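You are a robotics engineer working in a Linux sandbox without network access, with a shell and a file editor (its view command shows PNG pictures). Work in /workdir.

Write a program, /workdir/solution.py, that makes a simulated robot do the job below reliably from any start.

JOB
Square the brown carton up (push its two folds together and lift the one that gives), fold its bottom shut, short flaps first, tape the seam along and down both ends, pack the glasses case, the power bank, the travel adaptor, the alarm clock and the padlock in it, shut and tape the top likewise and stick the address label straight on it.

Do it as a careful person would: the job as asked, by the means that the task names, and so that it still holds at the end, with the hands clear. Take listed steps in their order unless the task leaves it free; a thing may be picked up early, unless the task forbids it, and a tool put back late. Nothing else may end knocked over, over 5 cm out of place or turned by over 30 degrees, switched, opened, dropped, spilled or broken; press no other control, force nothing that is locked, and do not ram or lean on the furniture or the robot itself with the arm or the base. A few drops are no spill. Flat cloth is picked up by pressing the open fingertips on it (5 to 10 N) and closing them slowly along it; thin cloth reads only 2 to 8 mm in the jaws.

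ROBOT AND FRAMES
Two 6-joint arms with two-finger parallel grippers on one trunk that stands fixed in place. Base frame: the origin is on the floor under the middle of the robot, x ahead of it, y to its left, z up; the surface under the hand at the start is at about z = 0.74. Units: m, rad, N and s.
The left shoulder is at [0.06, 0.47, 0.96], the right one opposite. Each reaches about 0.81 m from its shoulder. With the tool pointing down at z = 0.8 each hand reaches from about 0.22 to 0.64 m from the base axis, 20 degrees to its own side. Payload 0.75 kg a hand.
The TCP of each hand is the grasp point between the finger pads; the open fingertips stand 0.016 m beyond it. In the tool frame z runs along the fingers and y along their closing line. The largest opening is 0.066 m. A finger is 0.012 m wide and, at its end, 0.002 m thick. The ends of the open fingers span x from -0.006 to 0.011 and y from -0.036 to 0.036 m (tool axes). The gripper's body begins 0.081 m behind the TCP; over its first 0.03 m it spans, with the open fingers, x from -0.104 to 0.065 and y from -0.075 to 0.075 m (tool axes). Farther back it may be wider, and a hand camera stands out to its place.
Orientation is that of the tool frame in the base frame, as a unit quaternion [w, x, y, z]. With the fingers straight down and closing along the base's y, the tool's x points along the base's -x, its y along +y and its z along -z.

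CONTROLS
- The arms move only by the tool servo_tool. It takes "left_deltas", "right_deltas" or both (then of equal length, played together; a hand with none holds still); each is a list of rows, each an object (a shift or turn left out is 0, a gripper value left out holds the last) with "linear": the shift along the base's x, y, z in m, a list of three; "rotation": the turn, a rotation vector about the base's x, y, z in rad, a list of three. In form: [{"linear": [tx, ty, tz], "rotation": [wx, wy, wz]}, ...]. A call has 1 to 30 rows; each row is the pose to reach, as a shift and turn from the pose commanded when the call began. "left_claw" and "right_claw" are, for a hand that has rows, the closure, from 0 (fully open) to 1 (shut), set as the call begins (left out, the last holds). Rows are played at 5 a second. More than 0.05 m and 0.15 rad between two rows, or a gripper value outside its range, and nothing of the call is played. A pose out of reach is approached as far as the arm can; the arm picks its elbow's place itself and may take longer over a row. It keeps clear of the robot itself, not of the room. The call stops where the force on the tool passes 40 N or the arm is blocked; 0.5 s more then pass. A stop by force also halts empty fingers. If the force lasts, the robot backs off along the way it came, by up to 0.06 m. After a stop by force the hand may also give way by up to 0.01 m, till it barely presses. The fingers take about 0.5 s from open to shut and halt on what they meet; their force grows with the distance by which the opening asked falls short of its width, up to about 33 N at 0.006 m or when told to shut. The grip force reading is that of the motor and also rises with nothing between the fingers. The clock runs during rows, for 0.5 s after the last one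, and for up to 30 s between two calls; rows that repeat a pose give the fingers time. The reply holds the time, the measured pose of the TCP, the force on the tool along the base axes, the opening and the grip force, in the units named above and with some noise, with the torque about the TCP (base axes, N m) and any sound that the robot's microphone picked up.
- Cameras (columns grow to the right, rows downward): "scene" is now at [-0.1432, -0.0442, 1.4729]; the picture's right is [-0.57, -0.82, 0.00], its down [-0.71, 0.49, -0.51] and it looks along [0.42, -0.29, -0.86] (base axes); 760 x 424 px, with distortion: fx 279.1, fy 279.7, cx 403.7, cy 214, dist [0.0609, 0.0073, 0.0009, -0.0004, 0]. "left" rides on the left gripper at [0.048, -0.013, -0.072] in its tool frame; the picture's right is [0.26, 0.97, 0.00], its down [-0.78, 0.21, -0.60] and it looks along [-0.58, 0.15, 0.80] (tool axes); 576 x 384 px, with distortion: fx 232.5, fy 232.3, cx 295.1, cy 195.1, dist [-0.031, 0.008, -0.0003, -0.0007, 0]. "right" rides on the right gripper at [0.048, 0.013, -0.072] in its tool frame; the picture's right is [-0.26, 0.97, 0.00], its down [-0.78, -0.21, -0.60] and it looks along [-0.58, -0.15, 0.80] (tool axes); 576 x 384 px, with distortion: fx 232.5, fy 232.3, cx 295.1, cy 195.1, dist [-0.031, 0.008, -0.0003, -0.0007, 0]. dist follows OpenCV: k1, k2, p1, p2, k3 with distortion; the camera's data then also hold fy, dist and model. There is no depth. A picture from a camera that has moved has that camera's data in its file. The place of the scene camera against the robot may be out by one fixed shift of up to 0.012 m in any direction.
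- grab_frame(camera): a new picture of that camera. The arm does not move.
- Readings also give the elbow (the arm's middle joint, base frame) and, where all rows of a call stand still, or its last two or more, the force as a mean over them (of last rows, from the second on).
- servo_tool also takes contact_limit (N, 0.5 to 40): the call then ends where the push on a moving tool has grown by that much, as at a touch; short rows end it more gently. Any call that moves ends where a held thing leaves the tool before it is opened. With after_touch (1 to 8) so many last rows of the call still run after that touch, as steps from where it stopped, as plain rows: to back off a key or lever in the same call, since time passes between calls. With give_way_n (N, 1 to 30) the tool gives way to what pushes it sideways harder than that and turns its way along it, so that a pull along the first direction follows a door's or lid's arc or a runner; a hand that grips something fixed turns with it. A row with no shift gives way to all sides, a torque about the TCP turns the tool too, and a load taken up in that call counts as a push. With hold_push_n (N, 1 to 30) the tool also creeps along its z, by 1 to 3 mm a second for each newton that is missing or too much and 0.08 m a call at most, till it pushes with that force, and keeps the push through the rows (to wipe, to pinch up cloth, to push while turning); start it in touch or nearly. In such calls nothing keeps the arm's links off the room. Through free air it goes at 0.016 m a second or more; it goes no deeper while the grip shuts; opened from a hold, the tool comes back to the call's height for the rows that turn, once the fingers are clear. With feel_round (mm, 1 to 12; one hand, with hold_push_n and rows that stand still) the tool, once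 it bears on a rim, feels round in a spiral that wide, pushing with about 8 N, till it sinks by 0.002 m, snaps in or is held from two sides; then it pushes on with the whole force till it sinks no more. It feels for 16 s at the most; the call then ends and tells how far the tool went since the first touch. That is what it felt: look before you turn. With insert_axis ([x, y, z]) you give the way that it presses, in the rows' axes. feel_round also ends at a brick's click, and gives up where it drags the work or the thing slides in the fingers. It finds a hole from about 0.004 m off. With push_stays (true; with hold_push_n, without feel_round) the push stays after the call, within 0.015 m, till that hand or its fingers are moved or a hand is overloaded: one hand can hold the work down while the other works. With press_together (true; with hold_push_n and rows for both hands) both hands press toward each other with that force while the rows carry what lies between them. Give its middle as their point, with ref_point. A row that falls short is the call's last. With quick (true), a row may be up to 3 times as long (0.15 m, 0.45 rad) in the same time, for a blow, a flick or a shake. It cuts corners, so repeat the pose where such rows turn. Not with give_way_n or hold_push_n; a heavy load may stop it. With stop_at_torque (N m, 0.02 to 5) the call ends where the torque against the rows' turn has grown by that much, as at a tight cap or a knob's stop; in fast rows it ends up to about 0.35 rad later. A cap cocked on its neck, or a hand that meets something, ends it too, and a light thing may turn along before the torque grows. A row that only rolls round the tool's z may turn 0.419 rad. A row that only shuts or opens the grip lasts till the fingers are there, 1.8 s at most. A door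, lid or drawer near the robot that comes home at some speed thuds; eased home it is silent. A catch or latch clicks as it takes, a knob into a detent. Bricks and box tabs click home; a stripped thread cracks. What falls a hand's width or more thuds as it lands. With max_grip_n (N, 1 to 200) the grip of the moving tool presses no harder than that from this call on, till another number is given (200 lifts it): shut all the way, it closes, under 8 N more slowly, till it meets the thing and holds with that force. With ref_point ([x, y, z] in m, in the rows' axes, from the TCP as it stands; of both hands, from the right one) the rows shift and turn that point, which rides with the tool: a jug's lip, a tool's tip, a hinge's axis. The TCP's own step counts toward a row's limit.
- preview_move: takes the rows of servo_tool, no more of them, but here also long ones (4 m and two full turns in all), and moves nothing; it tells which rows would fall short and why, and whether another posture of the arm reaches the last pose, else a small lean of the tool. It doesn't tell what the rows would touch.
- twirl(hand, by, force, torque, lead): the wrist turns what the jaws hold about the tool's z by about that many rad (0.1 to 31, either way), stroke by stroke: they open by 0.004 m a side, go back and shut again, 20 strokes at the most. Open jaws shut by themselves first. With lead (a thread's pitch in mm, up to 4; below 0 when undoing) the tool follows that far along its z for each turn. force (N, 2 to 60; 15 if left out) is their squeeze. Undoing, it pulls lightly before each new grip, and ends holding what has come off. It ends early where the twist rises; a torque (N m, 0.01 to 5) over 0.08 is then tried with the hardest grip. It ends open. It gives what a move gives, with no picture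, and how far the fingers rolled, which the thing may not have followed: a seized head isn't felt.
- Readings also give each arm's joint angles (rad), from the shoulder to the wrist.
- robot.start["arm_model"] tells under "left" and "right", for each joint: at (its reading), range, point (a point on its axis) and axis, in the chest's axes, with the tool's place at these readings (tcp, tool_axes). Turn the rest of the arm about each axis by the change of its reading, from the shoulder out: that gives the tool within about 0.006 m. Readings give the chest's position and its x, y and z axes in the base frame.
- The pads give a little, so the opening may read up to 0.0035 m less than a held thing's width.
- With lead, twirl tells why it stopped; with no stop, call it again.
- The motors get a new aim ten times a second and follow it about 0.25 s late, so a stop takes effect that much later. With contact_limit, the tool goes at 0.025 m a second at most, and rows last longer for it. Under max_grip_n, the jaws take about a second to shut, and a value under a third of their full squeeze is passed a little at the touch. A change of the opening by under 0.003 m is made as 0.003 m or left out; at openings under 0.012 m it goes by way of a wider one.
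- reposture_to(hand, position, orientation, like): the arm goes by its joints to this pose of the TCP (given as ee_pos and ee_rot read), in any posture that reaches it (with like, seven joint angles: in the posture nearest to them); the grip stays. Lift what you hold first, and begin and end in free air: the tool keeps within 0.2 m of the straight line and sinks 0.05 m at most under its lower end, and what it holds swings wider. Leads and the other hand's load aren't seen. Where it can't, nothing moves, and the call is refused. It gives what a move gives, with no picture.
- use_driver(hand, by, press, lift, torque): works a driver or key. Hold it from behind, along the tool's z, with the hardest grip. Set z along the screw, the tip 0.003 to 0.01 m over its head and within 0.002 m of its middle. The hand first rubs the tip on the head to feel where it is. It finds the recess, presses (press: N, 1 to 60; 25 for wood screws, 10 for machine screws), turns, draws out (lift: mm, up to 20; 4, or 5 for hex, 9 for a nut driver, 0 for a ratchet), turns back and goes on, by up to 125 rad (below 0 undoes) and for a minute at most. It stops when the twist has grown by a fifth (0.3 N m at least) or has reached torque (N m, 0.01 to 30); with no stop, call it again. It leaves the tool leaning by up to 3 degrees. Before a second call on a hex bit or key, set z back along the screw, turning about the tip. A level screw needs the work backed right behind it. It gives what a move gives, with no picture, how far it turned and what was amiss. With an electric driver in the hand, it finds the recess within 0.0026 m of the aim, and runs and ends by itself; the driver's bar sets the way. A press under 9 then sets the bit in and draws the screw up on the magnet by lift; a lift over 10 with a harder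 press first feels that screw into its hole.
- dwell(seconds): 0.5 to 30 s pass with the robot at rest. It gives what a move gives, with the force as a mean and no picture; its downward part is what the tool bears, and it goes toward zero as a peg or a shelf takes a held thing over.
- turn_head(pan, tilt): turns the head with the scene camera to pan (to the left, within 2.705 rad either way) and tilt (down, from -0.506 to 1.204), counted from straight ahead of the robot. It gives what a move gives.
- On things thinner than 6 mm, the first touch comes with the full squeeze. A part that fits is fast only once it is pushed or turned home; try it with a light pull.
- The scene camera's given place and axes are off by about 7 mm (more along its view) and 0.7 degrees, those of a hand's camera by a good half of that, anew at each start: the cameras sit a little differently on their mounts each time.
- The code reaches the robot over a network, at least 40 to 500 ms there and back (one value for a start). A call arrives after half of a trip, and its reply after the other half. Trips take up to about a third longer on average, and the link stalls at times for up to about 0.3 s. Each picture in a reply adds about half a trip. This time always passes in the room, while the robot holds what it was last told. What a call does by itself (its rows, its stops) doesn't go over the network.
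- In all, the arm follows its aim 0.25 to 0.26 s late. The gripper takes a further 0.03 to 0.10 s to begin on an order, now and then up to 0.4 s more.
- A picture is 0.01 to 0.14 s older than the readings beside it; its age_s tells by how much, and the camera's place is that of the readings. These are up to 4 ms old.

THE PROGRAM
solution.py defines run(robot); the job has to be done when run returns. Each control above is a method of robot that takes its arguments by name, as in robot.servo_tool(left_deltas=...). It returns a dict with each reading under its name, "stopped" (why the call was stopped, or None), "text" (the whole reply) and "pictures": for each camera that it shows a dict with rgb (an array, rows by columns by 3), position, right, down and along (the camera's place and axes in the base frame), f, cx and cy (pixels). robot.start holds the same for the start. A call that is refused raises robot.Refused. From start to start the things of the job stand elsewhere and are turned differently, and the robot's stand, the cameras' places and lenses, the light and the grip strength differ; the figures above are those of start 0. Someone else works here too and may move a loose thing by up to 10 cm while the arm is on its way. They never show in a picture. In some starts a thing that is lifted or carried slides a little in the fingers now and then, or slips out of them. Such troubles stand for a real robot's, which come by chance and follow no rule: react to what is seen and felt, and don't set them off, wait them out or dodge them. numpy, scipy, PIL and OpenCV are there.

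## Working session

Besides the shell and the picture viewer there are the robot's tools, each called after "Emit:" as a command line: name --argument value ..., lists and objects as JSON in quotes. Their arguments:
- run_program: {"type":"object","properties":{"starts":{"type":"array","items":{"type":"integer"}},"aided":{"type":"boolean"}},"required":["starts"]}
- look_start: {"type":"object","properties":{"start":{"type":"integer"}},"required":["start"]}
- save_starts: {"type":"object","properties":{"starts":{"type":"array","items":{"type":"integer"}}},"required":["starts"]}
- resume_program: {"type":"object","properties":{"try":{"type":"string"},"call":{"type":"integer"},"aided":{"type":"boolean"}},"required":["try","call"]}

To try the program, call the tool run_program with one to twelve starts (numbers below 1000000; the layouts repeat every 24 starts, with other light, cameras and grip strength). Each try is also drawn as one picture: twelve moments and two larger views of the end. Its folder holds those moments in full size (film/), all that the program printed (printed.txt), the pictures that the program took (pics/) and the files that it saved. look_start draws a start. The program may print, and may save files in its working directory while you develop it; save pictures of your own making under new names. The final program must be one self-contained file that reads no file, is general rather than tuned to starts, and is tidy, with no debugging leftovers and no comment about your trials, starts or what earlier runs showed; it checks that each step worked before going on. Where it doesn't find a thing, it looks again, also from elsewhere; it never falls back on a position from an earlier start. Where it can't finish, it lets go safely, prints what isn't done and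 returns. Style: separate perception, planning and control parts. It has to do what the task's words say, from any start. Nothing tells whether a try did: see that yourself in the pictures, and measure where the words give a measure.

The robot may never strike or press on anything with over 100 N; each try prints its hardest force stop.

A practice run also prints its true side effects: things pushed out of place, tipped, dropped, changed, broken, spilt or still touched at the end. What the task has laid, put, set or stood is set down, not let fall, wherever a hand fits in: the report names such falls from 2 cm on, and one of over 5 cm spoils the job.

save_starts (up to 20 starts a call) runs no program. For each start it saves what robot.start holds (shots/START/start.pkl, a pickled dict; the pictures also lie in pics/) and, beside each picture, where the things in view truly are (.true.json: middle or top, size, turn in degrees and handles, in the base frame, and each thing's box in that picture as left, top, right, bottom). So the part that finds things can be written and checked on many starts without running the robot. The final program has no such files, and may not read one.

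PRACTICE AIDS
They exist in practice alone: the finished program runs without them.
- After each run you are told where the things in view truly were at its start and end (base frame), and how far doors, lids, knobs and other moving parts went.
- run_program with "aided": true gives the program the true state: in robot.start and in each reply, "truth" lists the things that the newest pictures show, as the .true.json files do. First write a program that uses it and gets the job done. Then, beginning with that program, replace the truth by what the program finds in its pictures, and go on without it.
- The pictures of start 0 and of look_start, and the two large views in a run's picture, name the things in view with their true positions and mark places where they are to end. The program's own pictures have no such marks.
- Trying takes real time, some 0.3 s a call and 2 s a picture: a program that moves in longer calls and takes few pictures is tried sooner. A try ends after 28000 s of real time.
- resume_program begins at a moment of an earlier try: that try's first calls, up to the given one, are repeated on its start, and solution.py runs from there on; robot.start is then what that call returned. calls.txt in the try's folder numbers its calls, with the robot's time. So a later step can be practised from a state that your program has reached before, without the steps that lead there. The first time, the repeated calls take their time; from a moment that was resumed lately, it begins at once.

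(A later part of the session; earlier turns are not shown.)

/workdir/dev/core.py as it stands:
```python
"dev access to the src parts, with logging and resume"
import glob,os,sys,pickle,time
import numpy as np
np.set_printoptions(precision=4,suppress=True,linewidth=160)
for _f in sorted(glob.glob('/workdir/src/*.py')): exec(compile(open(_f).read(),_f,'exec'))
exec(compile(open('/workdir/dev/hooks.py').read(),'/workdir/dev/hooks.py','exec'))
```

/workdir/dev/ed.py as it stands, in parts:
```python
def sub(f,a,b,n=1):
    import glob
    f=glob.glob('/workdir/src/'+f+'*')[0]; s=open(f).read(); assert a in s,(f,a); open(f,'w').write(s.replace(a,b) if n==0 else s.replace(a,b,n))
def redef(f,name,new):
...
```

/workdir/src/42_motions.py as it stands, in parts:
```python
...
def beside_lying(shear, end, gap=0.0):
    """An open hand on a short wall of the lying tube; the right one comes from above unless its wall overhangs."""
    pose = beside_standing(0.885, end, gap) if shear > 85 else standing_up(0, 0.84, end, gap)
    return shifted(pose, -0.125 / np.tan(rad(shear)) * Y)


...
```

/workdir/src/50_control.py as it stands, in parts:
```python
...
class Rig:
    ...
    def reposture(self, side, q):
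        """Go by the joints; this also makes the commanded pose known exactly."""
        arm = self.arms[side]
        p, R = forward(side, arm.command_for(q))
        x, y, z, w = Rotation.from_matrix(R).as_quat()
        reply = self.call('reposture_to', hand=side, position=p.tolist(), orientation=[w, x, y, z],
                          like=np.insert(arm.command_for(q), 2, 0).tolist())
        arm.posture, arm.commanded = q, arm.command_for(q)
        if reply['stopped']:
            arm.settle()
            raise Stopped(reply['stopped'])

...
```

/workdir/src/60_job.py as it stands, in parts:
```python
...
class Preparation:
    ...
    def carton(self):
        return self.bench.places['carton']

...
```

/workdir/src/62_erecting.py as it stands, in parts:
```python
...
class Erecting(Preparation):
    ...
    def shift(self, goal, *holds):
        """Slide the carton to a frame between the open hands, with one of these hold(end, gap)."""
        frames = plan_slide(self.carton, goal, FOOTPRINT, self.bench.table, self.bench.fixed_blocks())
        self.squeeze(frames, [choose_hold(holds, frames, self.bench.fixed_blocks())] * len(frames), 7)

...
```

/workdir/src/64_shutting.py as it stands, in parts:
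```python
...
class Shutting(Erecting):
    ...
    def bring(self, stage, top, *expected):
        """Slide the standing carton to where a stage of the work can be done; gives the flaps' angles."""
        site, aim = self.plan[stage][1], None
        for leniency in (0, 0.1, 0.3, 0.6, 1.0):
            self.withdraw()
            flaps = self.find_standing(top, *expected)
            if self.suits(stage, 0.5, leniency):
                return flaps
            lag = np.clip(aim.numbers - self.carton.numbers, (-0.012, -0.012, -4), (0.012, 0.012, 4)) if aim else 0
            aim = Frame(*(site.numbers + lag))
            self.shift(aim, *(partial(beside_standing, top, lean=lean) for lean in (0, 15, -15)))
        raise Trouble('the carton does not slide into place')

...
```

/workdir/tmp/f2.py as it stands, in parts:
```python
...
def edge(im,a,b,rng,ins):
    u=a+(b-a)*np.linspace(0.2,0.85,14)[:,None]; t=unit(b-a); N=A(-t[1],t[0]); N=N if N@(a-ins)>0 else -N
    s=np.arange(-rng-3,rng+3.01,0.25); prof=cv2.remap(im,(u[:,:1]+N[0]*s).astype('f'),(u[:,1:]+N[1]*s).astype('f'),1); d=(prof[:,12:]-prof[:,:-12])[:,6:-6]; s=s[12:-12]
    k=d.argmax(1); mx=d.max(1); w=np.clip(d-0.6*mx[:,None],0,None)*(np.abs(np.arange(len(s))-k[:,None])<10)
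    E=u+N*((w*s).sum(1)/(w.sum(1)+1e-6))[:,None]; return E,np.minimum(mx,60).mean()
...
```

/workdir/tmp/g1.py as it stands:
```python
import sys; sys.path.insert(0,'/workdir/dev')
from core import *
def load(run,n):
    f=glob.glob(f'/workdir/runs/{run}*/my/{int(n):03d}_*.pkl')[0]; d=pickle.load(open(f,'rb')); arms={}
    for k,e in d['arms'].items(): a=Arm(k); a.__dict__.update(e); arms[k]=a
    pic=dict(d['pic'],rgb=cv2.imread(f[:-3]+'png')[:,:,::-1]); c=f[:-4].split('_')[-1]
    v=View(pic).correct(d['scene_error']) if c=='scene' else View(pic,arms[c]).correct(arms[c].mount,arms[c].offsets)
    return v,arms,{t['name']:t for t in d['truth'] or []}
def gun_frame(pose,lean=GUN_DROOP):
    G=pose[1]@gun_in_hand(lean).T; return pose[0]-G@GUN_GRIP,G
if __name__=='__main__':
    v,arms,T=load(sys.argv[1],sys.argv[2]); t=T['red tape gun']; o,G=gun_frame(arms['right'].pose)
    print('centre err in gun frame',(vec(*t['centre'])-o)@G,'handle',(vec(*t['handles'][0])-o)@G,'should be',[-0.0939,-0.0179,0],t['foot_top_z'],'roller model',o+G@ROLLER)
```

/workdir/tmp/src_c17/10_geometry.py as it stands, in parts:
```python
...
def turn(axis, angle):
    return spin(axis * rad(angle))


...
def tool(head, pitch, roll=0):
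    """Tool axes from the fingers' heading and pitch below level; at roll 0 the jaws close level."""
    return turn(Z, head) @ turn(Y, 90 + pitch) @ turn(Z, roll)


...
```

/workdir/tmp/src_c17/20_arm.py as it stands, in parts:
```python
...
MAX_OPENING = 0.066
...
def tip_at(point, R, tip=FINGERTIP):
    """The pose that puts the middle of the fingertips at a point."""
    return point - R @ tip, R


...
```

```bash
cd /workdir; cp -r src tmp/src_c18; python3 - <<'P'
import sys; sys.path.insert(0,'dev')
from ed import *
redef('44','beside_standing','') if False else None
redef('42','beside_standing','''
def beside_standing(top, end, gap=0.0, lean=0, w=0.0):
    """An open hand on a short wall of the standing carton. The left one lies level, or comes from above with a lean.

    The pads grip only with their end or their +x edge.
    """
    lean = lean if end > 0 else -15
    depth, R = (0.025, turn(Y, lean) @ tool(-90 * end, 46, 180)) if lean else (0.02, tool(-90, 0))
    return tip_at(vec(w, end * (HALF_U + BOARD / 2 + gap), top - depth), R)
''')
sub('64',"self.shift(aim, *(partial(beside_standing, top, lean=lean) for lean in (0, 15, -15)))",
 "self.shift(aim, *(partial(beside_standing, top, lean=lean, w=w) for w in (0, -0.045, 0.045) for lean in (0, 15, -15)))")
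sub('62',"* len(frames), 7)","* len(frames), 9)")
sub('50',"""        arm = self.arms[side]
        if isinstance(goal, tuple):
            room, path""","""        arm = self.arms[side]
        if claw is not None:
            arm.opening = (1 - claw) * MAX_OPENING
        if isinstance(goal, tuple):
            room, path""")
P
cat dev/hooks.py; cat dev/ev; grep -n "def closure_for" -A4 src/*.py; grep -n "def hand_balls" -A16 src/20_arm.py src/40_route.py | cut -d- -f3- | head -30
```

```text
import os,sys,glob,pickle,time
class Dev: n=0; truth={}; clock=0; quiet=False; job=None
_call=Rig.call
def _logged(s,control,**a):
    Dev.n+=1; r=_call(s,control,**a); Dev.clock=r.get('clock',Dev.clock)
    for t in r.get('truth',[]): Dev.truth[t['name']]=dict(t,n=Dev.n)
    if control in('servo_tool','reposture_to'):
        for k in SIDES:
            if k+'_deltas' in a or a.get('hand')==k:
                h=s.arms[k]; p,R=h.pose; dp,dR=h.aim
                print(f"[{Dev.n} t={Dev.clock:.0f}] {k[0]} p={p.round(3)} e={((p-dp)*1000).round().astype(int)} re={deg(rotvec_of(R@dR.T)).round().astype(int)} f={np.round(r[k+'_wrist_force']).astype(int)} op={h.opening}")
    for l in r['text'].split('\n'):
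        if l.startswith(('heard','stopped')) or 'leant' in l or 'out of reach' in l: print('   >>',Dev.n,l[:150])
    if control=='grab_frame':
        c=a['camera']; os.makedirs('my',exist_ok=True); p=r['pictures'][c]; name=f'my/{Dev.n:03d}_{c}'; cv2.imwrite(name+'.png',p['rgb'][:,:,::-1])
        pickle.dump({'pic':{k:v for k,v in p.items() if k!='rgb'},'truth':r.get('truth'),'arms':{k:dict(s.arms[k].__dict__) for k in SIDES},'scene_error':s.scene_error},open(name+'.pkl','wb'))
    return r
Rig.call=_logged
def save(rig):
    os.makedirs('st',exist_ok=True); rb=rig.robot; rig.robot=None
    pickle.dump((Dev.job or rig,Dev.n,Dev.truth),open(f'st/{Dev.n}.pk','wb')); rig.robot=rb
def _saving(f):
    def g(s,*a,**k):
        try: return f(s,*a,**k)
        finally: save(s)
    return g
for _n in('play','reposture','wait'): setattr(Rig,_n,_saving(getattr(Rig,_n)))
def flaps(*only):
    out=[]; o2=[]
    for n,t in Dev.truth.items():
        if t['n']!=Dev.n: continue
        if 'now' in t:
            if abs(t['now'])>0.5: out.append(f"{n.replace('brown carton ','').replace(' flap','').replace(' wall','').replace(' bottom','B').replace(' top','T')}={t['now']:g}")
        elif n=='brown carton' or any(o in n for o in only) or ('tape' in n and 'gun' not in n): o2.append(f"{n.split()[-1]} {t.get('centre',t.get('top'))} yaw {t.get('yaw')} tilt {t.get('tilt')}")
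    print('    T',' '.join(sorted(out)),'|','; '.join(o2))
def see(rig,c='scene',*only):
    rig.call('grab_frame',camera=c); flaps(*only); save(rig)
def begin(robot,state=None):
    sys.stdout=open('log.txt','w',buffering=1); rig=Rig(robot)
    if state:
        f=glob.glob(f"/workdir/runs/{state[0]:03d}_*{state[2] if len(state)>2 else str()}/st/{state[1]}.pk*")[0]; d=pickle.load(open(f,'rb'))
        if f.endswith('pk'):
            o,Dev.n,Dev.truth=d; getattr(o,'rig',o).robot=robot; return o
        Dev.n,Dev.truth=d['n'],d['truth']
        for k,h in rig.arms.items(): e=d[k]; h.offsets=e['off']; h.commanded=e['cp'],e['cR']; h.posture=e['dq']; h.direction=e['dir']; h.reading=e['q']; h.read_position=e['rp']; h.opening=e['open']
        rig.right.mount=np.r_[rad([-0.41,-0.37,0.13]),0.0047,0.0001,-0.0033]; rig.left.mount=np.r_[rad([-0.14,-0.25,0.33]),0,-0.0003,0.0044]
    return rig
def errs(j):
    o=[]
    for k,f in j.bench.places.items():
        t=Dev.truth.get({'label':'address label','carton':'brown carton left wall','gun':'tape gun'}.get(k,k))
        if t and f and k!='carton':
            c=f.moved(w=0.0135*(k=='padlock')); o.append(f"{k.split()[-1][:4]} {((c.origin-t['centre'])[:2]*1000).round().astype(int)} {wrap(f.yaw-t['yaw'],90):.0f}")
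    print('ERR',Dev.n,'; '.join(o))
_solve=Calibration.solve
def _s(s):
    r=_solve(s); print('CAL share',round(r,2)); return r
Calibration.solve=_s
_plan_move=plan_move
def plan_move(name,*a):
    c=_plan_move(name,*a); print('MOVE',name,c and (c.side,c.hold,c.spot)); return c
def ctruth():
    T=Dev.truth; o={}
    for k,t in T.items():
        if 'now' in t and t['n']>=Dev.n-1: o[k.replace('brown carton ','').replace(' flap','').replace(' wall','').replace(' bottom','B').replace(' top','T')]=t['now']
    t=T.get('brown carton'); s=f"{t['centre']} yaw {t['yaw']+90:.1f} tilt {t.get('tilt')}" if t and t['n']>=Dev.n-1 else ''
    return s+' '+' '.join(f'{k}={v:g}' for k,v in o.items() if abs(v)>0.5)
_fc=Bench.fit_carton
def _fit(s,*a,**k):
    r=_fc(s,*a,**k); print('FIT',Dev.n,s.places['carton'],np.round(r,1),'| T',ctruth()); return r
Bench.fit_carton=_fit
def steps(robot,cls,todo,state=None):
    import traceback
    j=begin(robot,state)
    if state: j.__class__=cls
    else: j=cls(robot)
    Dev.job=j
    try:
        for s in todo:
            print('STEP',getattr(s,'__name__',s),Dev.n); save(j.rig)
            if isinstance(s,str): j.attempt(getattr(j,s))
            else: s(j)
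        print('DONE',Dev.n); save(j.rig)
    except Exception: print('FAILED',Dev.n,''.join(traceback.format_exc().splitlines(True)[-12:]))
Dev.watch=None
def _watching(f):
    def g(s,*a,**k):
        r=f(s,*a,**k)
        if Dev.watch:
            for c in Dev.watch: s.call('grab_frame',camera=c)
            print('  T',ctruth())
        return r
    return g
Rig.move=_watching(Rig.move); Rig.wait=_watching(Rig.wait)
def watch(*c):
    def f(j): Dev.watch=c
    return f
def fin(j): Dev.watch=None; j.withdraw(); j.rig.call('grab_frame',camera='scene'); print('  T',ctruth())

def gtruth(j):
    T=Dev.truth; t=T.get('red tape gun'); b=T.get('brown carton inside') 
    if not t or t['n']!=Dev.n or not j.rig.right.taken: return ''
    p,R=j.rig.right.pose; G=R@gun_in_hand(GUN_DROOP).T
    c=vec(*t['centre']); a=unit(c-vec(*t['handles'][0])); Gt=spin(np.cross(unit(G@vec(0.0939,0.0179,0)),a))@G; rt=c+Gt@ROLLER
    F=Frame(*b['top'][:2],wrap(b['yaw']+90,180)) if b and b['n']==Dev.n else j.carton
    return f"roller {(F.local(rt)*1000).round()} box {F} z {b['top'][2] if b else 0} {'' if b and b['n']==Dev.n else 'old'}"
_w2=Rig.move
def _mv(s,*a,**k):
    r=_w2(s,*a,**k)
    if Dev.watch and Dev.job.rig.right.taken and Dev.job.rig.right.taken[0]=='gun': print('  G',gtruth(Dev.job))
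    return r
Rig.move=_mv

def whole(robot,state=None,first=0,last=99,extra={}):
    "the whole job, or steps first..last after a resume"
    import traceback
    j=begin(robot,state)
    if state: j.__class__=Labelling
    else: j=Labelling(robot)
    Dev.job=j; t0=time.process_time()
    try:
        for k,(what,*step) in list(enumerate(job_steps(j)))[first:last+1]:
            print('STEP',k,what,Dev.n,'t=%.0f cpu=%.0f'%(Dev.clock,time.process_time()-t0)); save(j.rig); Dev.watch=extra.get(k)
            j.attempt(*step)
        print('DONE',Dev.n,'t=%.0f cpu=%.0f'%(Dev.clock,time.process_time()-t0)); save(j.rig)
    except Exception: print('FAILED',Dev.n,''.join(traceback.format_exc().splitlines(True)[-12:]))

_lg=Preparation.let_go
def _let(s):
    import traceback
    e=sys.exc_info()
    if e[0]: print('WHERE',Dev.n,e[0].__name__,' '.join(f'{f.name}:{f.lineno}' for f in traceback.extract_tb(e[2]) if '/src/' in f.filename))
    return _lg(s)
Preparation.let_go=_let
_si=Taping.sight
def _sight(s,top):
    r=_si(s,top); print('SIGHT',s.carton,((r.frame.origin-s.carton.origin)@s.carton.R*1000).round()[:2],round((r.top-top)*1000)); return r
Taping.sight=_sight
_st=Taping.stick
def _stick(s,line,place,tries):
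    n=Dev.n; r=_st(s,line,place,tries)
    if Dev.n-n>1 or r is None: print('STUCK',round(place[0],3),round(place[1],3),f'x{Dev.n-n}','' if r else 'NO')
    return r
Taping.stick=_stick
_fb=Taping.find_bare
def _bare(s,top):
    r=_fb(s,top); print('BARE',r); return r
Taping.find_bare=_bare
_pp=plan_push
def plan_push(name,f,*a):
    r=_pp(name,f,*a); print('PUSH',Dev.n,name,f,round(a[-1]-0.4,1),r and (r[0],(r[1][2][0]-r[1][1][0]).round(3))); return r
_pl=Labelling.peel
def _peel(s,skew):
    if type(s.rig.robot).__name__!='FR' and getattr(Dev,'prepeel',1):
        s.rig.travel('left',s.bench.places['label'].poses(peeling(skew))[-1],claw=1); print('PRE',Dev.n+1,end=' '); shows_label(s.bench.look('left'),s.bench.places['label'])
    return _pl(s,skew)
Labelling.peel=_peel
#!/bin/bash
# dev/ev RUN : the events of whole runs
for d in /workdir/runs/$1*; do echo "== $(basename $d)"; grep -E '^[a-z_]+: |^FAILED|^DONE|^WHERE|^BARE|thud|crack|^PUSH|LABEL|^STEP' $d/log.txt | sed -E 's/^STEP ([0-9]+) [a-z ]+ ([0-9]+) t=.*/<\1:\2>/; s/^ +>> //; s/^STUCK/ST/; s/  +/ /g; s/stopped in row [0-9]+ //; s/; the commanded.*//; s/\(the readings.*//; s/^BARE \[\]/B0/; s/^WHERE ([0-9]+) (Trouble|Stopped)/@\1/; s/(attempt|repeat|<genexpr>|move|play):[0-9]+ ?//g; s/^FAILED ([0-9]+).*/FAILED \1/; s/the force on the tool passed its limit at/F/' | cut -c1-${2:-130} | awk '{k=$0; if(k ~ /^@/) sub(/^@[0-9]+/,"",k); if(k ~ /^(ST|B)/ || seen[k]++<2) print}' | tr '\n' ' '; echo; done
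src/20_arm.py:116:def closure_for(opening):
src/20_arm.py-117-    """The gripper's value for an opening; one close to the largest is made the largest."""
src/20_arm.py-118-    return 0 if opening > MAX_OPENING - 0.005 else 1 - opening / MAX_OPENING
src/20_arm.py-119-
src/20_arm.py-120-
src/20_arm.py:121:def hand_balls(opening=MAX_OPENING):
    """Balls (x, y, z, radius) in the tool frame that fill the gripper; the first eight are the fingers."""
    fingers = [(x, s * (opening / 2 + y), z, r) for x, y, z, r in
               ((0.004, 0.001, 0.011, 0.005), (0.003, 0.005, -0.004, 0.008),
                (0.002, 0.011, -0.024, 0.014), (0.0, 0.011, -0.05, 0.022)) for s in (1, -1)]
    rail = [(0, y, -0.093, 0.02) for y in (-0.058, -0.03, 0, 0.03, 0.058)]
    cameras = [(-0.082, 0, -0.105, 0.028), (-0.045, 0, -0.12, 0.02), (0.05, 0.01, -0.085, 0.017),
               (0.05, -0.01, -0.085, 0.017)]
    motors = [(0, 0, -0.13, 0.035), (0, 0, -0.165, 0.035), (0, 0, -0.2, 0.038)]
    return np.array(fingers + rail + cameras + motors)


def arm_balls(side, q, hand):
    """Centres (..., balls, 3) and radii of the balls that fill a whole arm."""
    elbow, wrist, tcp, axes = chain(side, q)
    links = [elbow + f * (wrist - elbow) for f in (0, 0.2, 0.4, 0.6, 0.8)]
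    links += [elbow + f * (SHOULDER[side] - elbow) for f in (0.2, 0.4)]
```

```bash
cd /workdir; cat tmp/m8.py; python3 tmp/m8.py 2>&1 | tail -30 | cut -c1-220; cat src/10_geometry.py | sed -n 1,138p | grep -E "^(def|class|    def|[A-Z_]+.* =)" 
```

```text
import sys; sys.path.insert(0,'/workdir/tmp')
from g1 import *
for d in sorted(glob.glob('runs/11[0-8]*')+glob.glob('runs/10*')+glob.glob('runs/120*')):
    last=None; out=[]
    for f in sorted(glob.glob(d+'/my/*.pkl')):
        dd=pickle.load(open(f,'rb')); t={t['name']:t for t in dd['truth'] or []}.get('red tape gun'); e=dd['arms']['right']
        if not t or e.get('taken'): continue
        c=vec(*t['centre'])
        if last is not None and norm(c-last)>0.03: out.append(f"{os.path.basename(f)[:-4]} {t['centre']} h {t['handles'][0]} yaw {t['yaw']} tilt {t.get('tilt')} {t.get('foot_top_z')}")
        last=c
    if out: print(d[5:],'; '.join(out))
111_start14 578_scene [0.542, -0.601, 0.769] h [0.447, -0.604, 0.769] yaw -8.0 tilt 0 [0.74, 0.798]
112_start16 374_right [0.675, -0.626, 0.769] h [0.58, -0.635, 0.769] yaw -5.0 tilt 0 [0.74, 0.798]
115_start1 364_right [0.693, -0.617, 0.786] h [0.658, -0.534, 0.758] yaw -67.0 tilt 90 [0.706, 0.865]
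118_start18 321_right [0.529, -0.599, 0.769] h [0.434, -0.593, 0.769] yaw -14.0 tilt 0 [0.74, 0.798]; 404_right [0.614, -0.665, 0.769] h [0.519, -0.674, 0.769] yaw -5.0 tilt 0 [0.74, 0.798]
X, Y, Z = np.eye(3)
ZERO = np.zeros(3)
def vec(*values):
def unit(v):
def sin(angle):
def cos(angle):
def wrap(angle, period=360):
def heading(v):
def spin(rotvec):
def turn(axis, angle):
def rotvec_of(R):
def tool(head, pitch, roll=0):
def shifted(pose, by):
def separation(a, b, length, angle):
def between(a, b, fractions):
class Frame:
    def __init__(self, x, y, yaw):
    def at(self, w, u, z):
    def world(self, points):
    def local(self, points):
    def moved(self, w=0.0, u=0.0, yaw=0.0):
    def pose(self, local):
    def relative(self, pose):
    def poses(self, local):
    def gap(self, other):
    def __repr__(self):
BASE = Frame(0, 0, 0)
class Block:
    def __init__(self, frame, w, u, z):
    def corners(self):
    def distance(self, points):
def brick(x, y, z, rounding=0.0):
def drum(x, y, radius, z):
```

```bash
cd /workdir; cat src/68_packing.py src/70_labelling.py; sed -n 1,115p src/20_arm.py
```

```text
# ======================================================================== the job: turning the carton over, packing

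class Packing(Taping):
    """Turns the carton onto its taped bottom and puts the items in."""

    def __init__(self, robot):
        super().__init__(robot)
        self.packed = set()
        self.on_the_way = set()        # what was carried toward the carton, but left the fingers too soon

    def find_turned(self):
        """How far the carton has been turned over. Its outline is the same every way up, so the tape has to tell."""
        self.withdraw()
        self.find_standing(HIGH_TOP, SHUT)
        view = self.bench.look()
        for angle in (0, 90):
            if sum(shows_tape(view, self.carton, HIGH_TOP, number, angle) for number in range(2, 14)) > 4:
                return angle
        return 180

    def turn_over(self):
        """Squeeze the carton between the open hands and turn it onto its bottom."""
        for _ in range(5):
            angle = self.find_turned()
            if angle == 180:
                return
            if angle == 0:
                self.bring('turn over', HIGH_TOP, SHUT)
            steps = TURNING_OVER if angle == 0 else ((90, 0.84), (90, 0.88)) + TURNING_OVER[5:]
            if not self.tumble(self.carton.moved(w=-0.05 * sin(angle)), self.plan['pack'][1], steps, turning_over,
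                             lambda angle: HALF_SHUT_HULL @ turn(Y, angle), 11):
                self.shift(self.plan['turn over'][1], partial(beside_standing, HIGH_TOP))
        raise Trouble('the carton does not turn over')

    def stow(self, name):
        """Put an item into the carton, if the right hand can take it where it lies; whether it could."""
        rig, bench, way = self.rig, self.bench, self.carton.poses(stowing(name))
        rating, hold = max((rate_hold_here('right', name, hold, bench.places[name], bench.blocks(*ITEMS),
                                           bench.loose_blocks(name)), hold) for hold in holds(name, True))
        if rating <= 0 or self.misses[name] > 1:
            return False
        self.withdraw('left')
        self.take('right', name, hold)
        self.on_the_way.add(name)
        rig.travel('right', way[0], way[1:])
        rig.move(0.1, right=way[1:3])
        rig.move(0.04, right=way[3])
        self.release('right')
        self.packed.add(name)
        self.on_the_way.remove(name)
        rig.move(0.1, right=way[2::-1])
        return True

    def hand_across(self, name, by_stages=True):
        return self.carry(name, 4.0 * self.for_packing(name, SPOTS, self.carton), by_stages)

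    def find_outside(self):
        """The items that lie outside the carton."""
        if self.on_the_way:
            view = self.look_closer('right', self.carton.at(0, 0, FLOOR), Z, (0.3, 0.4), 15)
            for name in self.on_the_way:
                if shows_inside(view, name, self.carton) and (self.misses[name] or not self.shows_outside(name)):
                    self.packed.add(name)
            self.on_the_way -= self.packed
        waiting = [name for name in ITEMS if name not in self.packed]
        self.relocate(*waiting)
        return waiting

    def shows_outside(self, name):
        frame = self.bench.find(name, self.bench.look())
        return frame and self.rig.blocks['carton'].distance(frame.at(0, 0, LOW_TOP)) > 0

    def pack_next(self):
        """Bring on the first item that waits or, if that has no way, another; whether one was waiting."""
        self.bring('pack', LOW_TOP, OPEN)
        waiting = self.find_outside()
        if waiting and not (self.stow(waiting[0]) or self.hand_across(waiting[0], False) or any(map(self.stow, waiting[1:]))
                            or any(map(self.hand_across, self.easiest_first(waiting)))):
            raise Trouble('there is no way to pack the ' + ', '.join(waiting))
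        return bool(waiting)

    def pack(self):
        self.repeat(self.pack_next)


# ======================================================================== the job: the label

class Labelling(Packing):
    """Peels the label off its feeder and sticks it on the shut top."""

    def find_stuck_label(self):
        """The label's frame on the carton's top, or None."""
        self.withdraw()
        self.find_standing(LOW_TOP, SHUT)
        label = find_label(self.bench.look(), LOW_TOP, self.bench.area(self.carton, 0.17))
        return label if label and self.rig.blocks['carton'].distance(label.at(0, 0, LOW_TOP)) < 0.01 else None

    def peel(self, skew):
        rig = self.rig
        self.relocate('label')
        above, before, pinch, lifted = way = self.bench.places['label'].poses(peeling(skew))
        rig.travel('left', above, way[1:], claw=0.5, margin=0.012)
        rig.move(0.04, left=[before, pinch])
        rig.grip('left', 1, 6, max_grip_n=200)
        rig.move(0.05, left=lifted)
        if shows_label(self.bench.look('left'), self.bench.places['label']):
            raise Trouble('the label stays on its feeder')
        rig.left.held = label_balls(skew)

    def lay(self, skew):
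        """Lay the label down, far end first. The right hand pins it while the left comes off its glue."""
        rig, frame = self.rig, self.carton
        way, pin = frame.poses(laying(skew)), LABEL_SPOT.at(0.015, 0, 0)
        rig.travel('left', way[0], way[1:] + frame.poses(leaving_label(skew)), margin=0.015)
        rig.left.empty()
        rig.move(0.03, left=way[1:])
        rig.travel('right', frame.pose(dabbing(pin, 0.04)), [frame.pose(dabbing(pin))], claw=1, margin=0.012)
        rig.move(0.04, right=frame.pose(dabbing(pin)))
        rig.press(2, right=-10 * Z)
        rig.grip('left', 0.88, 5)
        rig.move(0.02, left=frame.poses(leaving_label(skew)))
        rig.right.push = ZERO
        rig.move(0.05, right=frame.pose(dabbing(pin, 0.04)))

    def dab(self, label):
        """Press the label on, spot by spot."""
        rig, frame = self.rig, self.carton
        points = [frame.local(label.at(w, u, 0)) for u in (-0.025, 0.025) for w in np.sign(u) * np.linspace(-0.056, 0.056, 7)]
        rig.travel('right', frame.pose(dabbing(points[0], 0.04)), [frame.pose(dabbing(point)) for point in points], claw=1)
        for point in points:
            rig.move(0.06, right=frame.poses([dabbing(point, 0.015), dabbing(point)]))
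            rig.press(2, right=-8 * Z)
            rig.right.push = ZERO
            rig.move(0.06, right=frame.pose(dabbing(point, 0.015)))

    def stick_label(self):
        if self.find_stuck_label() is None:
            self.bring('label', LOW_TOP, SHUT)
            self.peel(self.plan['label'][0].skew)
            self.lay(self.plan['label'][0].skew)
        self.dab(self.find_stuck_label() or Frame(*self.carton.world(LABEL_SPOT.origin)[:2], self.carton.yaw + LABEL_SPOT.yaw))
        label = self.find_stuck_label()
        if label is None:
            raise Trouble('the label is not on the carton')
        if abs(wrap(label.yaw - self.carton.yaw, 90)) > 8:
            raise Trouble('the label sits askew')


# ======================================================================== arm model

SHOULDER = {'left': vec(0.06, 0.47, 0.96), 'right': vec(0.06, -0.47, 0.96)}
JOINT_SIGN = {'left': vec(-1, 1, 1, -1, 1, -1), 'right': vec(1, 1, 1, 1, 1, 1)}
JOINT_LOW = vec(-3.0543, -1.8151, 0.0349, -3.0543, -1.8326, -3.0543)
JOINT_HIGH = vec(3.0543, 1.2217, 3.1067, 3.0543, 2.1991, 3.0543)
ELBOW_BENT = 0.72                      # a straighter elbow misreads forces
UPPER_ARM, FOREARM, HAND = vec(0.0596, 0, 0.3), 0.3, 0.1997
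FINGERTIP = vec(0.0037, 0, 0.016)
MAX_OPENING = 0.066
SAG = vec(0.011, 0.003, 0.0026, 0.013, 0.013, 0.03)          # rad per N m of the arm's own weight
GIVE = vec(0.011, 0.0038, 0.0044, 0.013, 0.013, 0.096)       # rad per N m of any other load


def about(axis, angle):
    """Rotation matrices about the y (1) or z (2) axis for an array of angles."""
    R = np.zeros(np.shape(angle) + (3, 3))
    i, j = (axis + 1) % 3, (axis + 2) % 3
    R[..., axis, axis] = 1
    R[..., i, i] = R[..., j, j] = np.cos(angle)
    R[..., j, i] = np.sin(angle)
    R[..., i, j] = -R[..., j, i]
    return R


def chain(side, q):
    """Elbow, wrist, TCP and the six links' axes; q may hold many postures."""
    q = q * JOINT_SIGN[side]
    axes = [about(2, q[..., 0])]
    for joint, axis in enumerate((1, 1, 2, 1, 2), 1):
        axes.append(axes[-1] @ about(axis, q[..., joint]))
    elbow = SHOULDER[side] + axes[1] @ UPPER_ARM
    wrist = elbow + axes[2][..., 2] * FOREARM
    return elbow, wrist, wrist + axes[5][..., 2] * HAND, axes


def forward(side, q):
    _, _, tcp, axes = chain(side, q)
    return tcp, axes[5]


def stacked(poses):
    return np.array([p for p, _ in poses]), np.array([R for _, R in poses])


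def inverse(side, p, R):
    """Both wrist postures for poses of any shape, as (..., 2, 6); out of reach the elbow comes out straight."""
    w = p - R[..., 2] * HAND - SHOULDER[side]
    upper, crook = norm(UPPER_ARM), np.arctan2(UPPER_ARM[0], UPPER_ARM[2])
    bend = np.arccos(np.clip(((w * w).sum(-1) - upper ** 2 - FOREARM ** 2) / (2 * upper * FOREARM), -1, 1))
    waist = np.arctan2(w[..., 1], w[..., 0])
    lift = (np.arctan2(np.hypot(w[..., 0], w[..., 1]), w[..., 2]) - crook
            - np.arctan2(FOREARM * np.sin(bend), upper + FOREARM * np.cos(bend)))
    M = (about(2, waist) @ about(1, lift + bend + crook)).swapaxes(-1, -2) @ R
    both = [np.stack([waist, lift, bend + crook, np.arctan2(s * M[..., 1, 2], s * M[..., 0, 2]),
                      s * np.arccos(np.clip(M[..., 2, 2], -1, 1)), np.arctan2(s * M[..., 2, 1], -s * M[..., 2, 0])], -1)
            for s in (1, -1)]
    return np.stack(both, -2) * JOINT_SIGN[side]


def follow(pairs, q):
    """From pairs of postures (..., steps, 2, 6), those that follow on q without a jump."""
    path = []
    for pair in np.moveaxis(pairs, -3, 0):
        first, second = pair[..., 0, :], pair[..., 1, :]
        q = np.where(np.abs(first - q).sum(-1, keepdims=True) < np.abs(second - q).sum(-1, keepdims=True), first, second)
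        path.append(q)
    return np.stack(path, -2)


def steadied(path):
    """A run of postures with the stretches bridged in which the wrist is nearly straight and would whirl."""
    steps = np.arange(len(path))
    kept = (np.abs(path[:, 4]) > 0.08) | (steps == 0) | (steps == steps[-1])
    return np.transpose([np.interp(steps, steps[kept], joint[kept]) for joint in path.T])


def joint_room(path):
    """How far runs of postures (..., steps, 6) keep from the joints' ends and from a straight elbow (rad)."""
    return np.minimum(np.minimum(path - JOINT_LOW, JOINT_HIGH - path).min(-1), path[..., 2] - ELBOW_BENT).min(-1)


def largest_step(path):
    return np.abs(np.diff(path, axis=-2)).max((-1, -2), initial=0)


def slack(path):
    """The joints' room, or less where the wrist has to whirl."""
    return np.minimum(joint_room(path), 1.6 - 2 * largest_step(path))


def joint_torques(side, q, loads):
    """Torques from loads given as (point, force, number of joints that bear it)."""
    elbow, wrist, _, axes = chain(side, q)
    directions = np.array([R[:, a] for R, a in zip(axes, (2, 1, 1, 2, 1, 2))]) * JOINT_SIGN[side][:, None]
    pivots = np.array([SHOULDER[side], SHOULDER[side], elbow, wrist, wrist, wrist])
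    torques = np.zeros(6)
    for point, force, n in loads:
        torques[:n] += (np.cross(point - pivots[:n], force) * directions[:n]).sum(1)
    return torques


def own_weight(side, q):
    elbow, wrist, _, axes = chain(side, q)
    masses = ((0.8, 0.3 * SHOULDER[side] + 0.7 * elbow, 2), (0.32, 0.65 * elbow + 0.35 * wrist, 3),
              (0.41, 0.17 * elbow + 0.83 * wrist, 4), (0.115, wrist + axes[5][:, 2] * 0.047, 5),
              (0.55, wrist + axes[5] @ vec(-0.012, 0, 0.1), 6))
    return joint_torques(side, q, [(point, -9.81 * mass * Z, n) for mass, point, n in masses])


def tip_at(point, R, tip=FINGERTIP):
    """The pose that puts the middle of the fingertips at a point."""
    return point - R @ tip, R
```

```bash
cd /workdir; grep -H -E '>> [0-9]+ stopped.*(left|slip)' runs/1[01]*/log.txt runs/12*/log.txt | grep -v "force on" | cut -c1-150 | head -40; for r in 111_start14 112_start16 115_start1 118_start18; do grep -E '^WHERE' runs/$r/log.txt | cut -c1-170; done; ls runs/119*; cat runs/119*/printed.txt | head -20
```

```text
runs/112_start16/log.txt:   >> 84 stopped in row 7 (right hand): the held thing left the tool; the commanded pose is now the measured one
runs/112_start16/log.txt:   >> 357 stopped in row 27 (right hand): the held thing left the tool; the commanded pose is now the measured one
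runs/112_start16/log.txt:   >> 495 stopped in row 5 (right hand): the held thing left the tool; the commanded pose is now the measured one
runs/112_start16/log.txt:   >> 532 stopped in row 4 (right hand): the held thing left the tool; the commanded pose is now the measured one
runs/115_start1/log.txt:   >> 335 stopped in row 10 (right hand): the held thing left the tool; the commanded pose is now the measured one
runs/115_start2/log.txt:   >> 58 stopped in row 4 (right hand): the held thing left the tool; the commanded pose is now the measured one
runs/115_start2/log.txt:   >> 59 stopped in row 1 (right hand): the held thing left the tool; the commanded pose is now the measured one
runs/115_start2/log.txt:   >> 392 stopped in row 17 (right hand): the held thing left the tool; the commanded pose is now the measured one
runs/115_start3/log.txt:   >> 451 stopped in row 4 (left hand): the held thing left the tool; the commanded pose is now the measured one
runs/115_start6/log.txt:   >> 445 stopped in row 4 (right hand): the held thing left the tool; the commanded pose is now the measured one
runs/118_start12/log.txt:   >> 93 stopped in row 1 (right hand): the held thing left the tool; the commanded pose is now the measured one
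runs/118_start18/log.txt:   >> 286 stopped in row 8 (right hand): the held thing left the tool; the commanded pose is now the measured one
runs/120_start27/log.txt:   >> 58 stopped in row 4 (left hand): the held thing left the tool; the commanded pose is now the measured one
WHERE 53 Trouble attempt:19 clear_next:209 <genexpr>:209 put_aside:219 carry:169 take:131
WHERE 129 Stopped attempt:19 slide_flat:39 move:171 play:151
WHERE 335 Stopped attempt:19 tape_shut:142 set_down:156 travel:222 play:151
WHERE 364 Trouble attempt:19 return_gun:46 take_gun:24
WHERE 380 Trouble attempt:19 return_gun:46 take_gun:24
WHERE 396 Trouble attempt:19 return_gun:46 take_gun:24
WHERE 412 Trouble attempt:19 return_gun:46 take_gun:24
WHERE 286 Stopped attempt:20 tape_shut:145 sight:64 swing_gun:41 travel:220 play:155
WHERE 671 FellShort attempt:20 tape_shut:139 hold_shut:120 bring:27 shift:101 squeeze:113 move:175 play:155
calls.txt
film
film.png
pics
printed.txt
solution.py
slide_flat: the flat carton is not to be seen
slide_flat: the flat carton is not to be seen
slide_flat: the flat carton is not to be seen
tape_shut: stopped in row 18 (right hand): the held thing left the tool; the commanded pose is now the measured one
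return_gun: the right arm does not reach
return_gun: the right arm does not reach
return_gun: the gun is not to be seen
return_gun: the right arm does not reach
return_gun: the right arm does not reach
Not done: check the tape gun, turn the carton over, pack the items, fold the top, tape the top, stick the label on, put the tape gun back
```

```bash
cd /workdir; ls runs/115_start1/my | grep png | tail -14 | tr '\n' ' '; cat dev/mv.py; cat tmp/g1.py; python3 - <<'P'
import cv2,numpy as np
a=cv2.imread('runs/115_start1/my/364_right.png'); b=cv2.imread('runs/118_start18/my/321_right.png')
cv2.imwrite('tmp/v.png',np.hstack([a,b]))
P
```

```text
354_right.png 356_right.png 360_scene.png 361_scene.png 364_right.png 376_scene.png 377_scene.png 380_right.png 392_scene.png 393_scene.png 396_right.png 408_scene.png 409_scene.png 412_right.png "dev/mv.py RUN cols x0,y0,x1,y1 start:pic ... : pictures of several starts"
import cv2,numpy as np,sys,glob
run,cols,crop=sys.argv[1],int(sys.argv[2]),list(map(int,sys.argv[3].split(','))); ims=[]
for a in sys.argv[4:]:
    s,n=a.split(':'); f=(glob.glob(f'/workdir/runs/{run}_start{s}/my/{int(n):03d}_*.png') if n.isdigit() else [n])[0]; i=cv2.imread(f)
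    if 'scene' in f: i=i[crop[1]:crop[3],crop[0]:crop[2]]
    i=cv2.resize(i,(510,340),interpolation=cv2.INTER_CUBIC); cv2.putText(i,a,(5,18),0,0.6,(0,0,255),2); ims.append(i)
ims+=[ims[0]*0]*(-len(ims)%cols)
cv2.imwrite('/workdir/tmp/v.png',np.vstack([np.hstack(ims[k:k+cols]) for k in range(0,len(ims),cols)]))
import sys; sys.path.insert(0,'/workdir/dev')
from core import *
def load(run,n):
    f=glob.glob(f'/workdir/runs/{run}*/my/{int(n):03d}_*.pkl')[0]; d=pickle.load(open(f,'rb')); arms={}
    for k,e in d['arms'].items(): a=Arm(k); a.__dict__.update(e); arms[k]=a
    pic=dict(d['pic'],rgb=cv2.imread(f[:-3]+'png')[:,:,::-1]); c=f[:-4].split('_')[-1]
    v=View(pic).correct(d['scene_error']) if c=='scene' else View(pic,arms[c]).correct(arms[c].mount,arms[c].offsets)
    return v,arms,{t['name']:t for t in d['truth'] or []}
def gun_frame(pose,lean=GUN_DROOP):
    G=pose[1]@gun_in_hand(lean).T; return pose[0]-G@GUN_GRIP,G
if __name__=='__main__':
    v,arms,T=load(sys.argv[1],sys.argv[2]); t=T['red tape gun']; o,G=gun_frame(arms['right'].pose)
    print('centre err in gun frame',(vec(*t['centre'])-o)@G,'handle',(vec(*t['handles'][0])-o)@G,'should be',[-0.0939,-0.0179,0],t['foot_top_z'],'roller model',o+G@ROLLER)
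```

View /workdir/tmp/v.png

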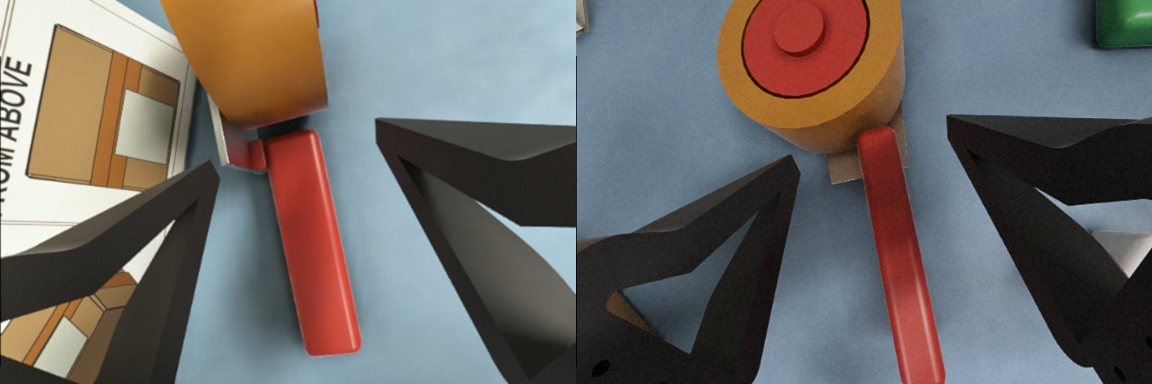

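```bash
cd /workdir; sed -n '/^def fit/,$p' src/30_camera.py; grep -n "^def is_red_or_orange" -A3 src/30_camera.py;  grep -n "^def is_tape" -A3 src/30_camera.py; grep -E "^(def|class|    def)" src/30_camera.py | tr '\n' ' '
```

```text
def fit(views, shape, guess, spread, colour, reaches=(8, 5, 3, 2), **options):
    """Fit the solids shape(values) to the views; gives the values and the share of the contour that agrees."""
    values, spread = vec(*guess), vec(*spread)
    for reach in reaches:
        outlines = [Outline(view, shape(values), colour, reach, **options) for view in views]

        def errors(trial):
            corners = np.concatenate(shape(trial))
            return np.concatenate([outline.errors(corners) for outline in outlines])

        values = improve(errors, values, vec(*guess), spread, reach / 2, 3)
    return values, (np.abs(errors(values)) < 1.2).sum() / max(sum(outline.expected for outline in outlines), 1)


def coverage(view, solids):
    """How many more pixels show board than background within the solids' silhouette."""
    silhouette = np.zeros(view.rgb.shape[:2], np.uint8)
    for solid in solids:
        cv2.fillConvexPoly(silhouette, cv2.convexHull((16 * view.project(solid)).astype(np.int32)), 1, shift=4)
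    values = view.colours(np.argwhere(silhouette)[:, ::-1])
    return (is_board(*values) & ~is_tape(*values)).sum() - either(is_table, is_white)(*values).sum()


def slid_onto_board(view, shape, guess):
    """A guess (x, y, yaw, ...) for the solids shape(values), slid and turned for as long as they cover more board."""
    values = vec(*guess)
    steps = np.eye(3, len(guess)) * [[0.015], [0.015], [6]]
    for _ in range(20):
        values = max(values + np.r_[0 * steps[:1], steps, -steps], key=lambda trial: coverage(view, shape(trial)))
    return values
127:def is_red_or_orange(r, b, light):
128-    return (r > 0.5) & (r > 0.25 - 0.35 * b) & (b < 0.1)
129-
130-
131:def is_tape(r, b, light):
132-    return (r > 0.42) & (b < -0.8)
133-
134-
135:def is_tape_or_its_rim(r, b, light):
136-    return (r > 0.4) & (b < -0.55) & (r - b > 1.15)
137-
138-
class View:     def __init__(self, picture, arm=None):     def correct(self, mount, offsets=None):     def project(self, points):     def rays(self, pixels):     def on_level(self, pixels, z):     def inside(self, pixels, border=2):     def colours(self, pixels):     def shows(self, colour, points): def sample(image, pixels): def level_grid(x, y, z, step): def table_colour(views): def is_table(r, b, light): def is_board(r, b, light): def is_dark(r, b, light): def is_white(r, b, light): def is_white_or_shaded(r, b, light): def is_purple(r, b, light): def is_navy(r, b, light): def is_navy_or_its_gloss(r, b, light): def is_green(r, b, light): def is_pale_green(r, b, light): def is_brass(r, b, light): def is_red_or_orange(r, b, light): def is_tape(r, b, light): def is_tape_or_its_rim(r, b, light): def either(*colours): def entry_depth(solid, origin, rays): def in_sight(eye, points, blocks): class Outline:     def __init__(self, view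, solids, colour, reach, cover=is_dark, inner=False):     def spread(view, solids):     def search(self, pixels, normals, within, colour, cover, reach):     def points(self, corners):     def errors(self, corners): def improve(errors, values, prior, spread, tolerance, rounds=4): def fit(views, shape, guess, spread, colour, reaches=(8, 5, 3, 2), **options): def coverage(view, solids): def slid_onto_board(view, shape, guess): 
```

```bash
cd /workdir; sed -n '/^def tool/,/^def shifted/p;/^class Frame/,/^BASE/p' src/10_geometry.py; sed -n '/^def best_postures/,/^def plan_route/p' src/*.py | head -70; sed -n '/^def in_sight/,/^class/p' src/30_camera.py; grep -n "ROBOT_BODY =" -A3 src/*.py; grep -n "\.taken\|set_down" src/*.py dev/fake.py tmp/r1.py | cut -c1-150
```

```text
def tool(head, pitch, roll=0):
    """Tool axes from the fingers' heading and pitch below level; at roll 0 the jaws close level."""
    return turn(Z, head) @ turn(Y, 90 + pitch) @ turn(Z, roll)


def shifted(pose, by):
class Frame:
    """A level frame on the table: W is its first axis, U the one to the left of W."""

    def __init__(self, x, y, yaw):
        self.x, self.y, self.yaw = float(x), float(y), float(yaw)
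        self.R = turn(Z, yaw)
        self.W, self.U = self.R[:, 0], self.R[:, 1]
        self.origin, self.numbers = vec(x, y, 0), vec(x, y, yaw)

    def at(self, w, u, z):
        return self.origin + self.R @ vec(w, u, z)

    def world(self, points):
        return self.origin + points @ self.R.T

    def local(self, points):
        return (points - self.origin) @ self.R

    def moved(self, w=0.0, u=0.0, yaw=0.0):
        return Frame(*self.at(w, u, 0)[:2], self.yaw + yaw)

    def pose(self, local):
        """A pose given in this frame, in the base frame."""
        return self.world(local[0]), self.R @ local[1]

    def relative(self, pose):
        """A pose given in the base frame, in this frame."""
        return self.local(pose[0]), self.R.T @ pose[1]

    def poses(self, local):
        return [self.pose(pose) for pose in local]

    def gap(self, other):
        """Distance and turn to another frame."""
        return norm(self.origin - other.origin), abs(wrap(self.yaw - other.yaw))

    def __repr__(self):
        return f'({self.x:.4f}, {self.y:.4f}, {self.yaw:.1f})'


BASE = Frame(0, 0, 0)
def best_postures(side, p, R, now=None):
    """For motions given as poses (..., steps), the slack and the postures with the better of the two wrist postures."""
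    pairs = inverse(side, p, R)
    paths = follow(pairs[..., None, :, :, :], pairs[..., 0, :, :])
    room = slack(paths)
    merit = room if now is None else np.minimum(room, 0.15) - 0.002 * np.abs(paths[..., 0, :] - now).sum(-1)
    first = merit[..., 0] > merit[..., 1]
    return np.where(first, room[..., 0], room[..., 1]), np.where(first[..., None, None], paths[..., 0, :, :], paths[..., 1, :, :])


def ways_out(side, q):
    """Postures with the hand drawn up or back from where it is in the posture q."""
    p, R = forward(side, q)
    steps = np.array([length * unit(up * Z - back * R[:, 2]) for up, back in ((1, 0), (1, 1), (0, 1)) for length in (0.04, 0.1)])
    return follow(inverse(side, (p + steps)[:, None], R), q)[:, 0]


def leg(a, b):
    """The corners of the way between two postures. The wrist passes straight only while all other joints stand still."""
    if a[4] * b[4] >= 0:
        return np.array([a, b])
    straight = a + (b - a) * a[4] / (a[4] - b[4])
    return np.array([a, *(straight + np.clip(end[4], -0.25, 0.25) * np.eye(6)[4] for end in (a, b)), b])


def plan_route(side, start, goal, gap, margin):
def in_sight(eye, points, blocks):
    """Which points are not behind one of the blocks."""
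    depths = [entry_depth(block.corners, eye, points.reshape(-1, 3) - eye).reshape(points.shape[:-1]) for block in blocks]
    return np.min([np.full(points.shape[:-1], np.inf)] + depths, 0) > 1


class Outline:
src/40_route.py:4:ROBOT_BODY = [Block(BASE, (-0.5, 0.18), (-0.59, 0.59), (0, 0.835))] + [
src/40_route.py-5-    Block(Frame(0.06, y, 0), (-0.07, 0.06), (-0.06, 0.06), (0, 1.0)) for y in (0.47, -0.47)]
src/40_route.py-6-
src/40_route.py-7-
src/50_control.py:27:        self.taken = None              # the name of that thing, its frame on the table and the pose of the grasp
src/50_control.py:71:        self.held, self.taken, self.load, self.push_point = self.held[:0], None, None, FINGERTIP
src/60_job.py:57:        if arm.taken:
src/60_job.py:58:            self.set_down(side, *arm.taken)
src/60_job.py:66:            if arm.taken:
src/60_job.py:67:                succeeds(self.rig.move, 0.03, contact_limit=12, **{side: shifted(arm.aim, (arm.taken[2][0] - arm.aim[0]) * Z)})
src/60_job.py:174:        arm.taken = name, frame, grasp
src/60_job.py:181:            raise Trouble(f'the {arm.taken[0]} slipped out')
src/60_job.py:185:    def set_down(self, side, name, frame, grasp):
src/60_job.py:203:            self.set_down(move.side, name, move.spot, move.spot.pose(grasping(*move.hold)))
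src/66_taping.py:34:        arm.taken = 'gun', self.gun_home, self.gun_home.pose(at_gun(GUN_DROOP))
src/66_taping.py:43:    def set_down(self, side, name, frame, grasp):
src/66_taping.py:46:        super().set_down(side, name, frame, grasp)
src/66_taping.py:57:            self.set_down('right', *self.rig.right.taken)
src/66_taping.py:150:            self.set_down('right', *rig.right.taken)
```

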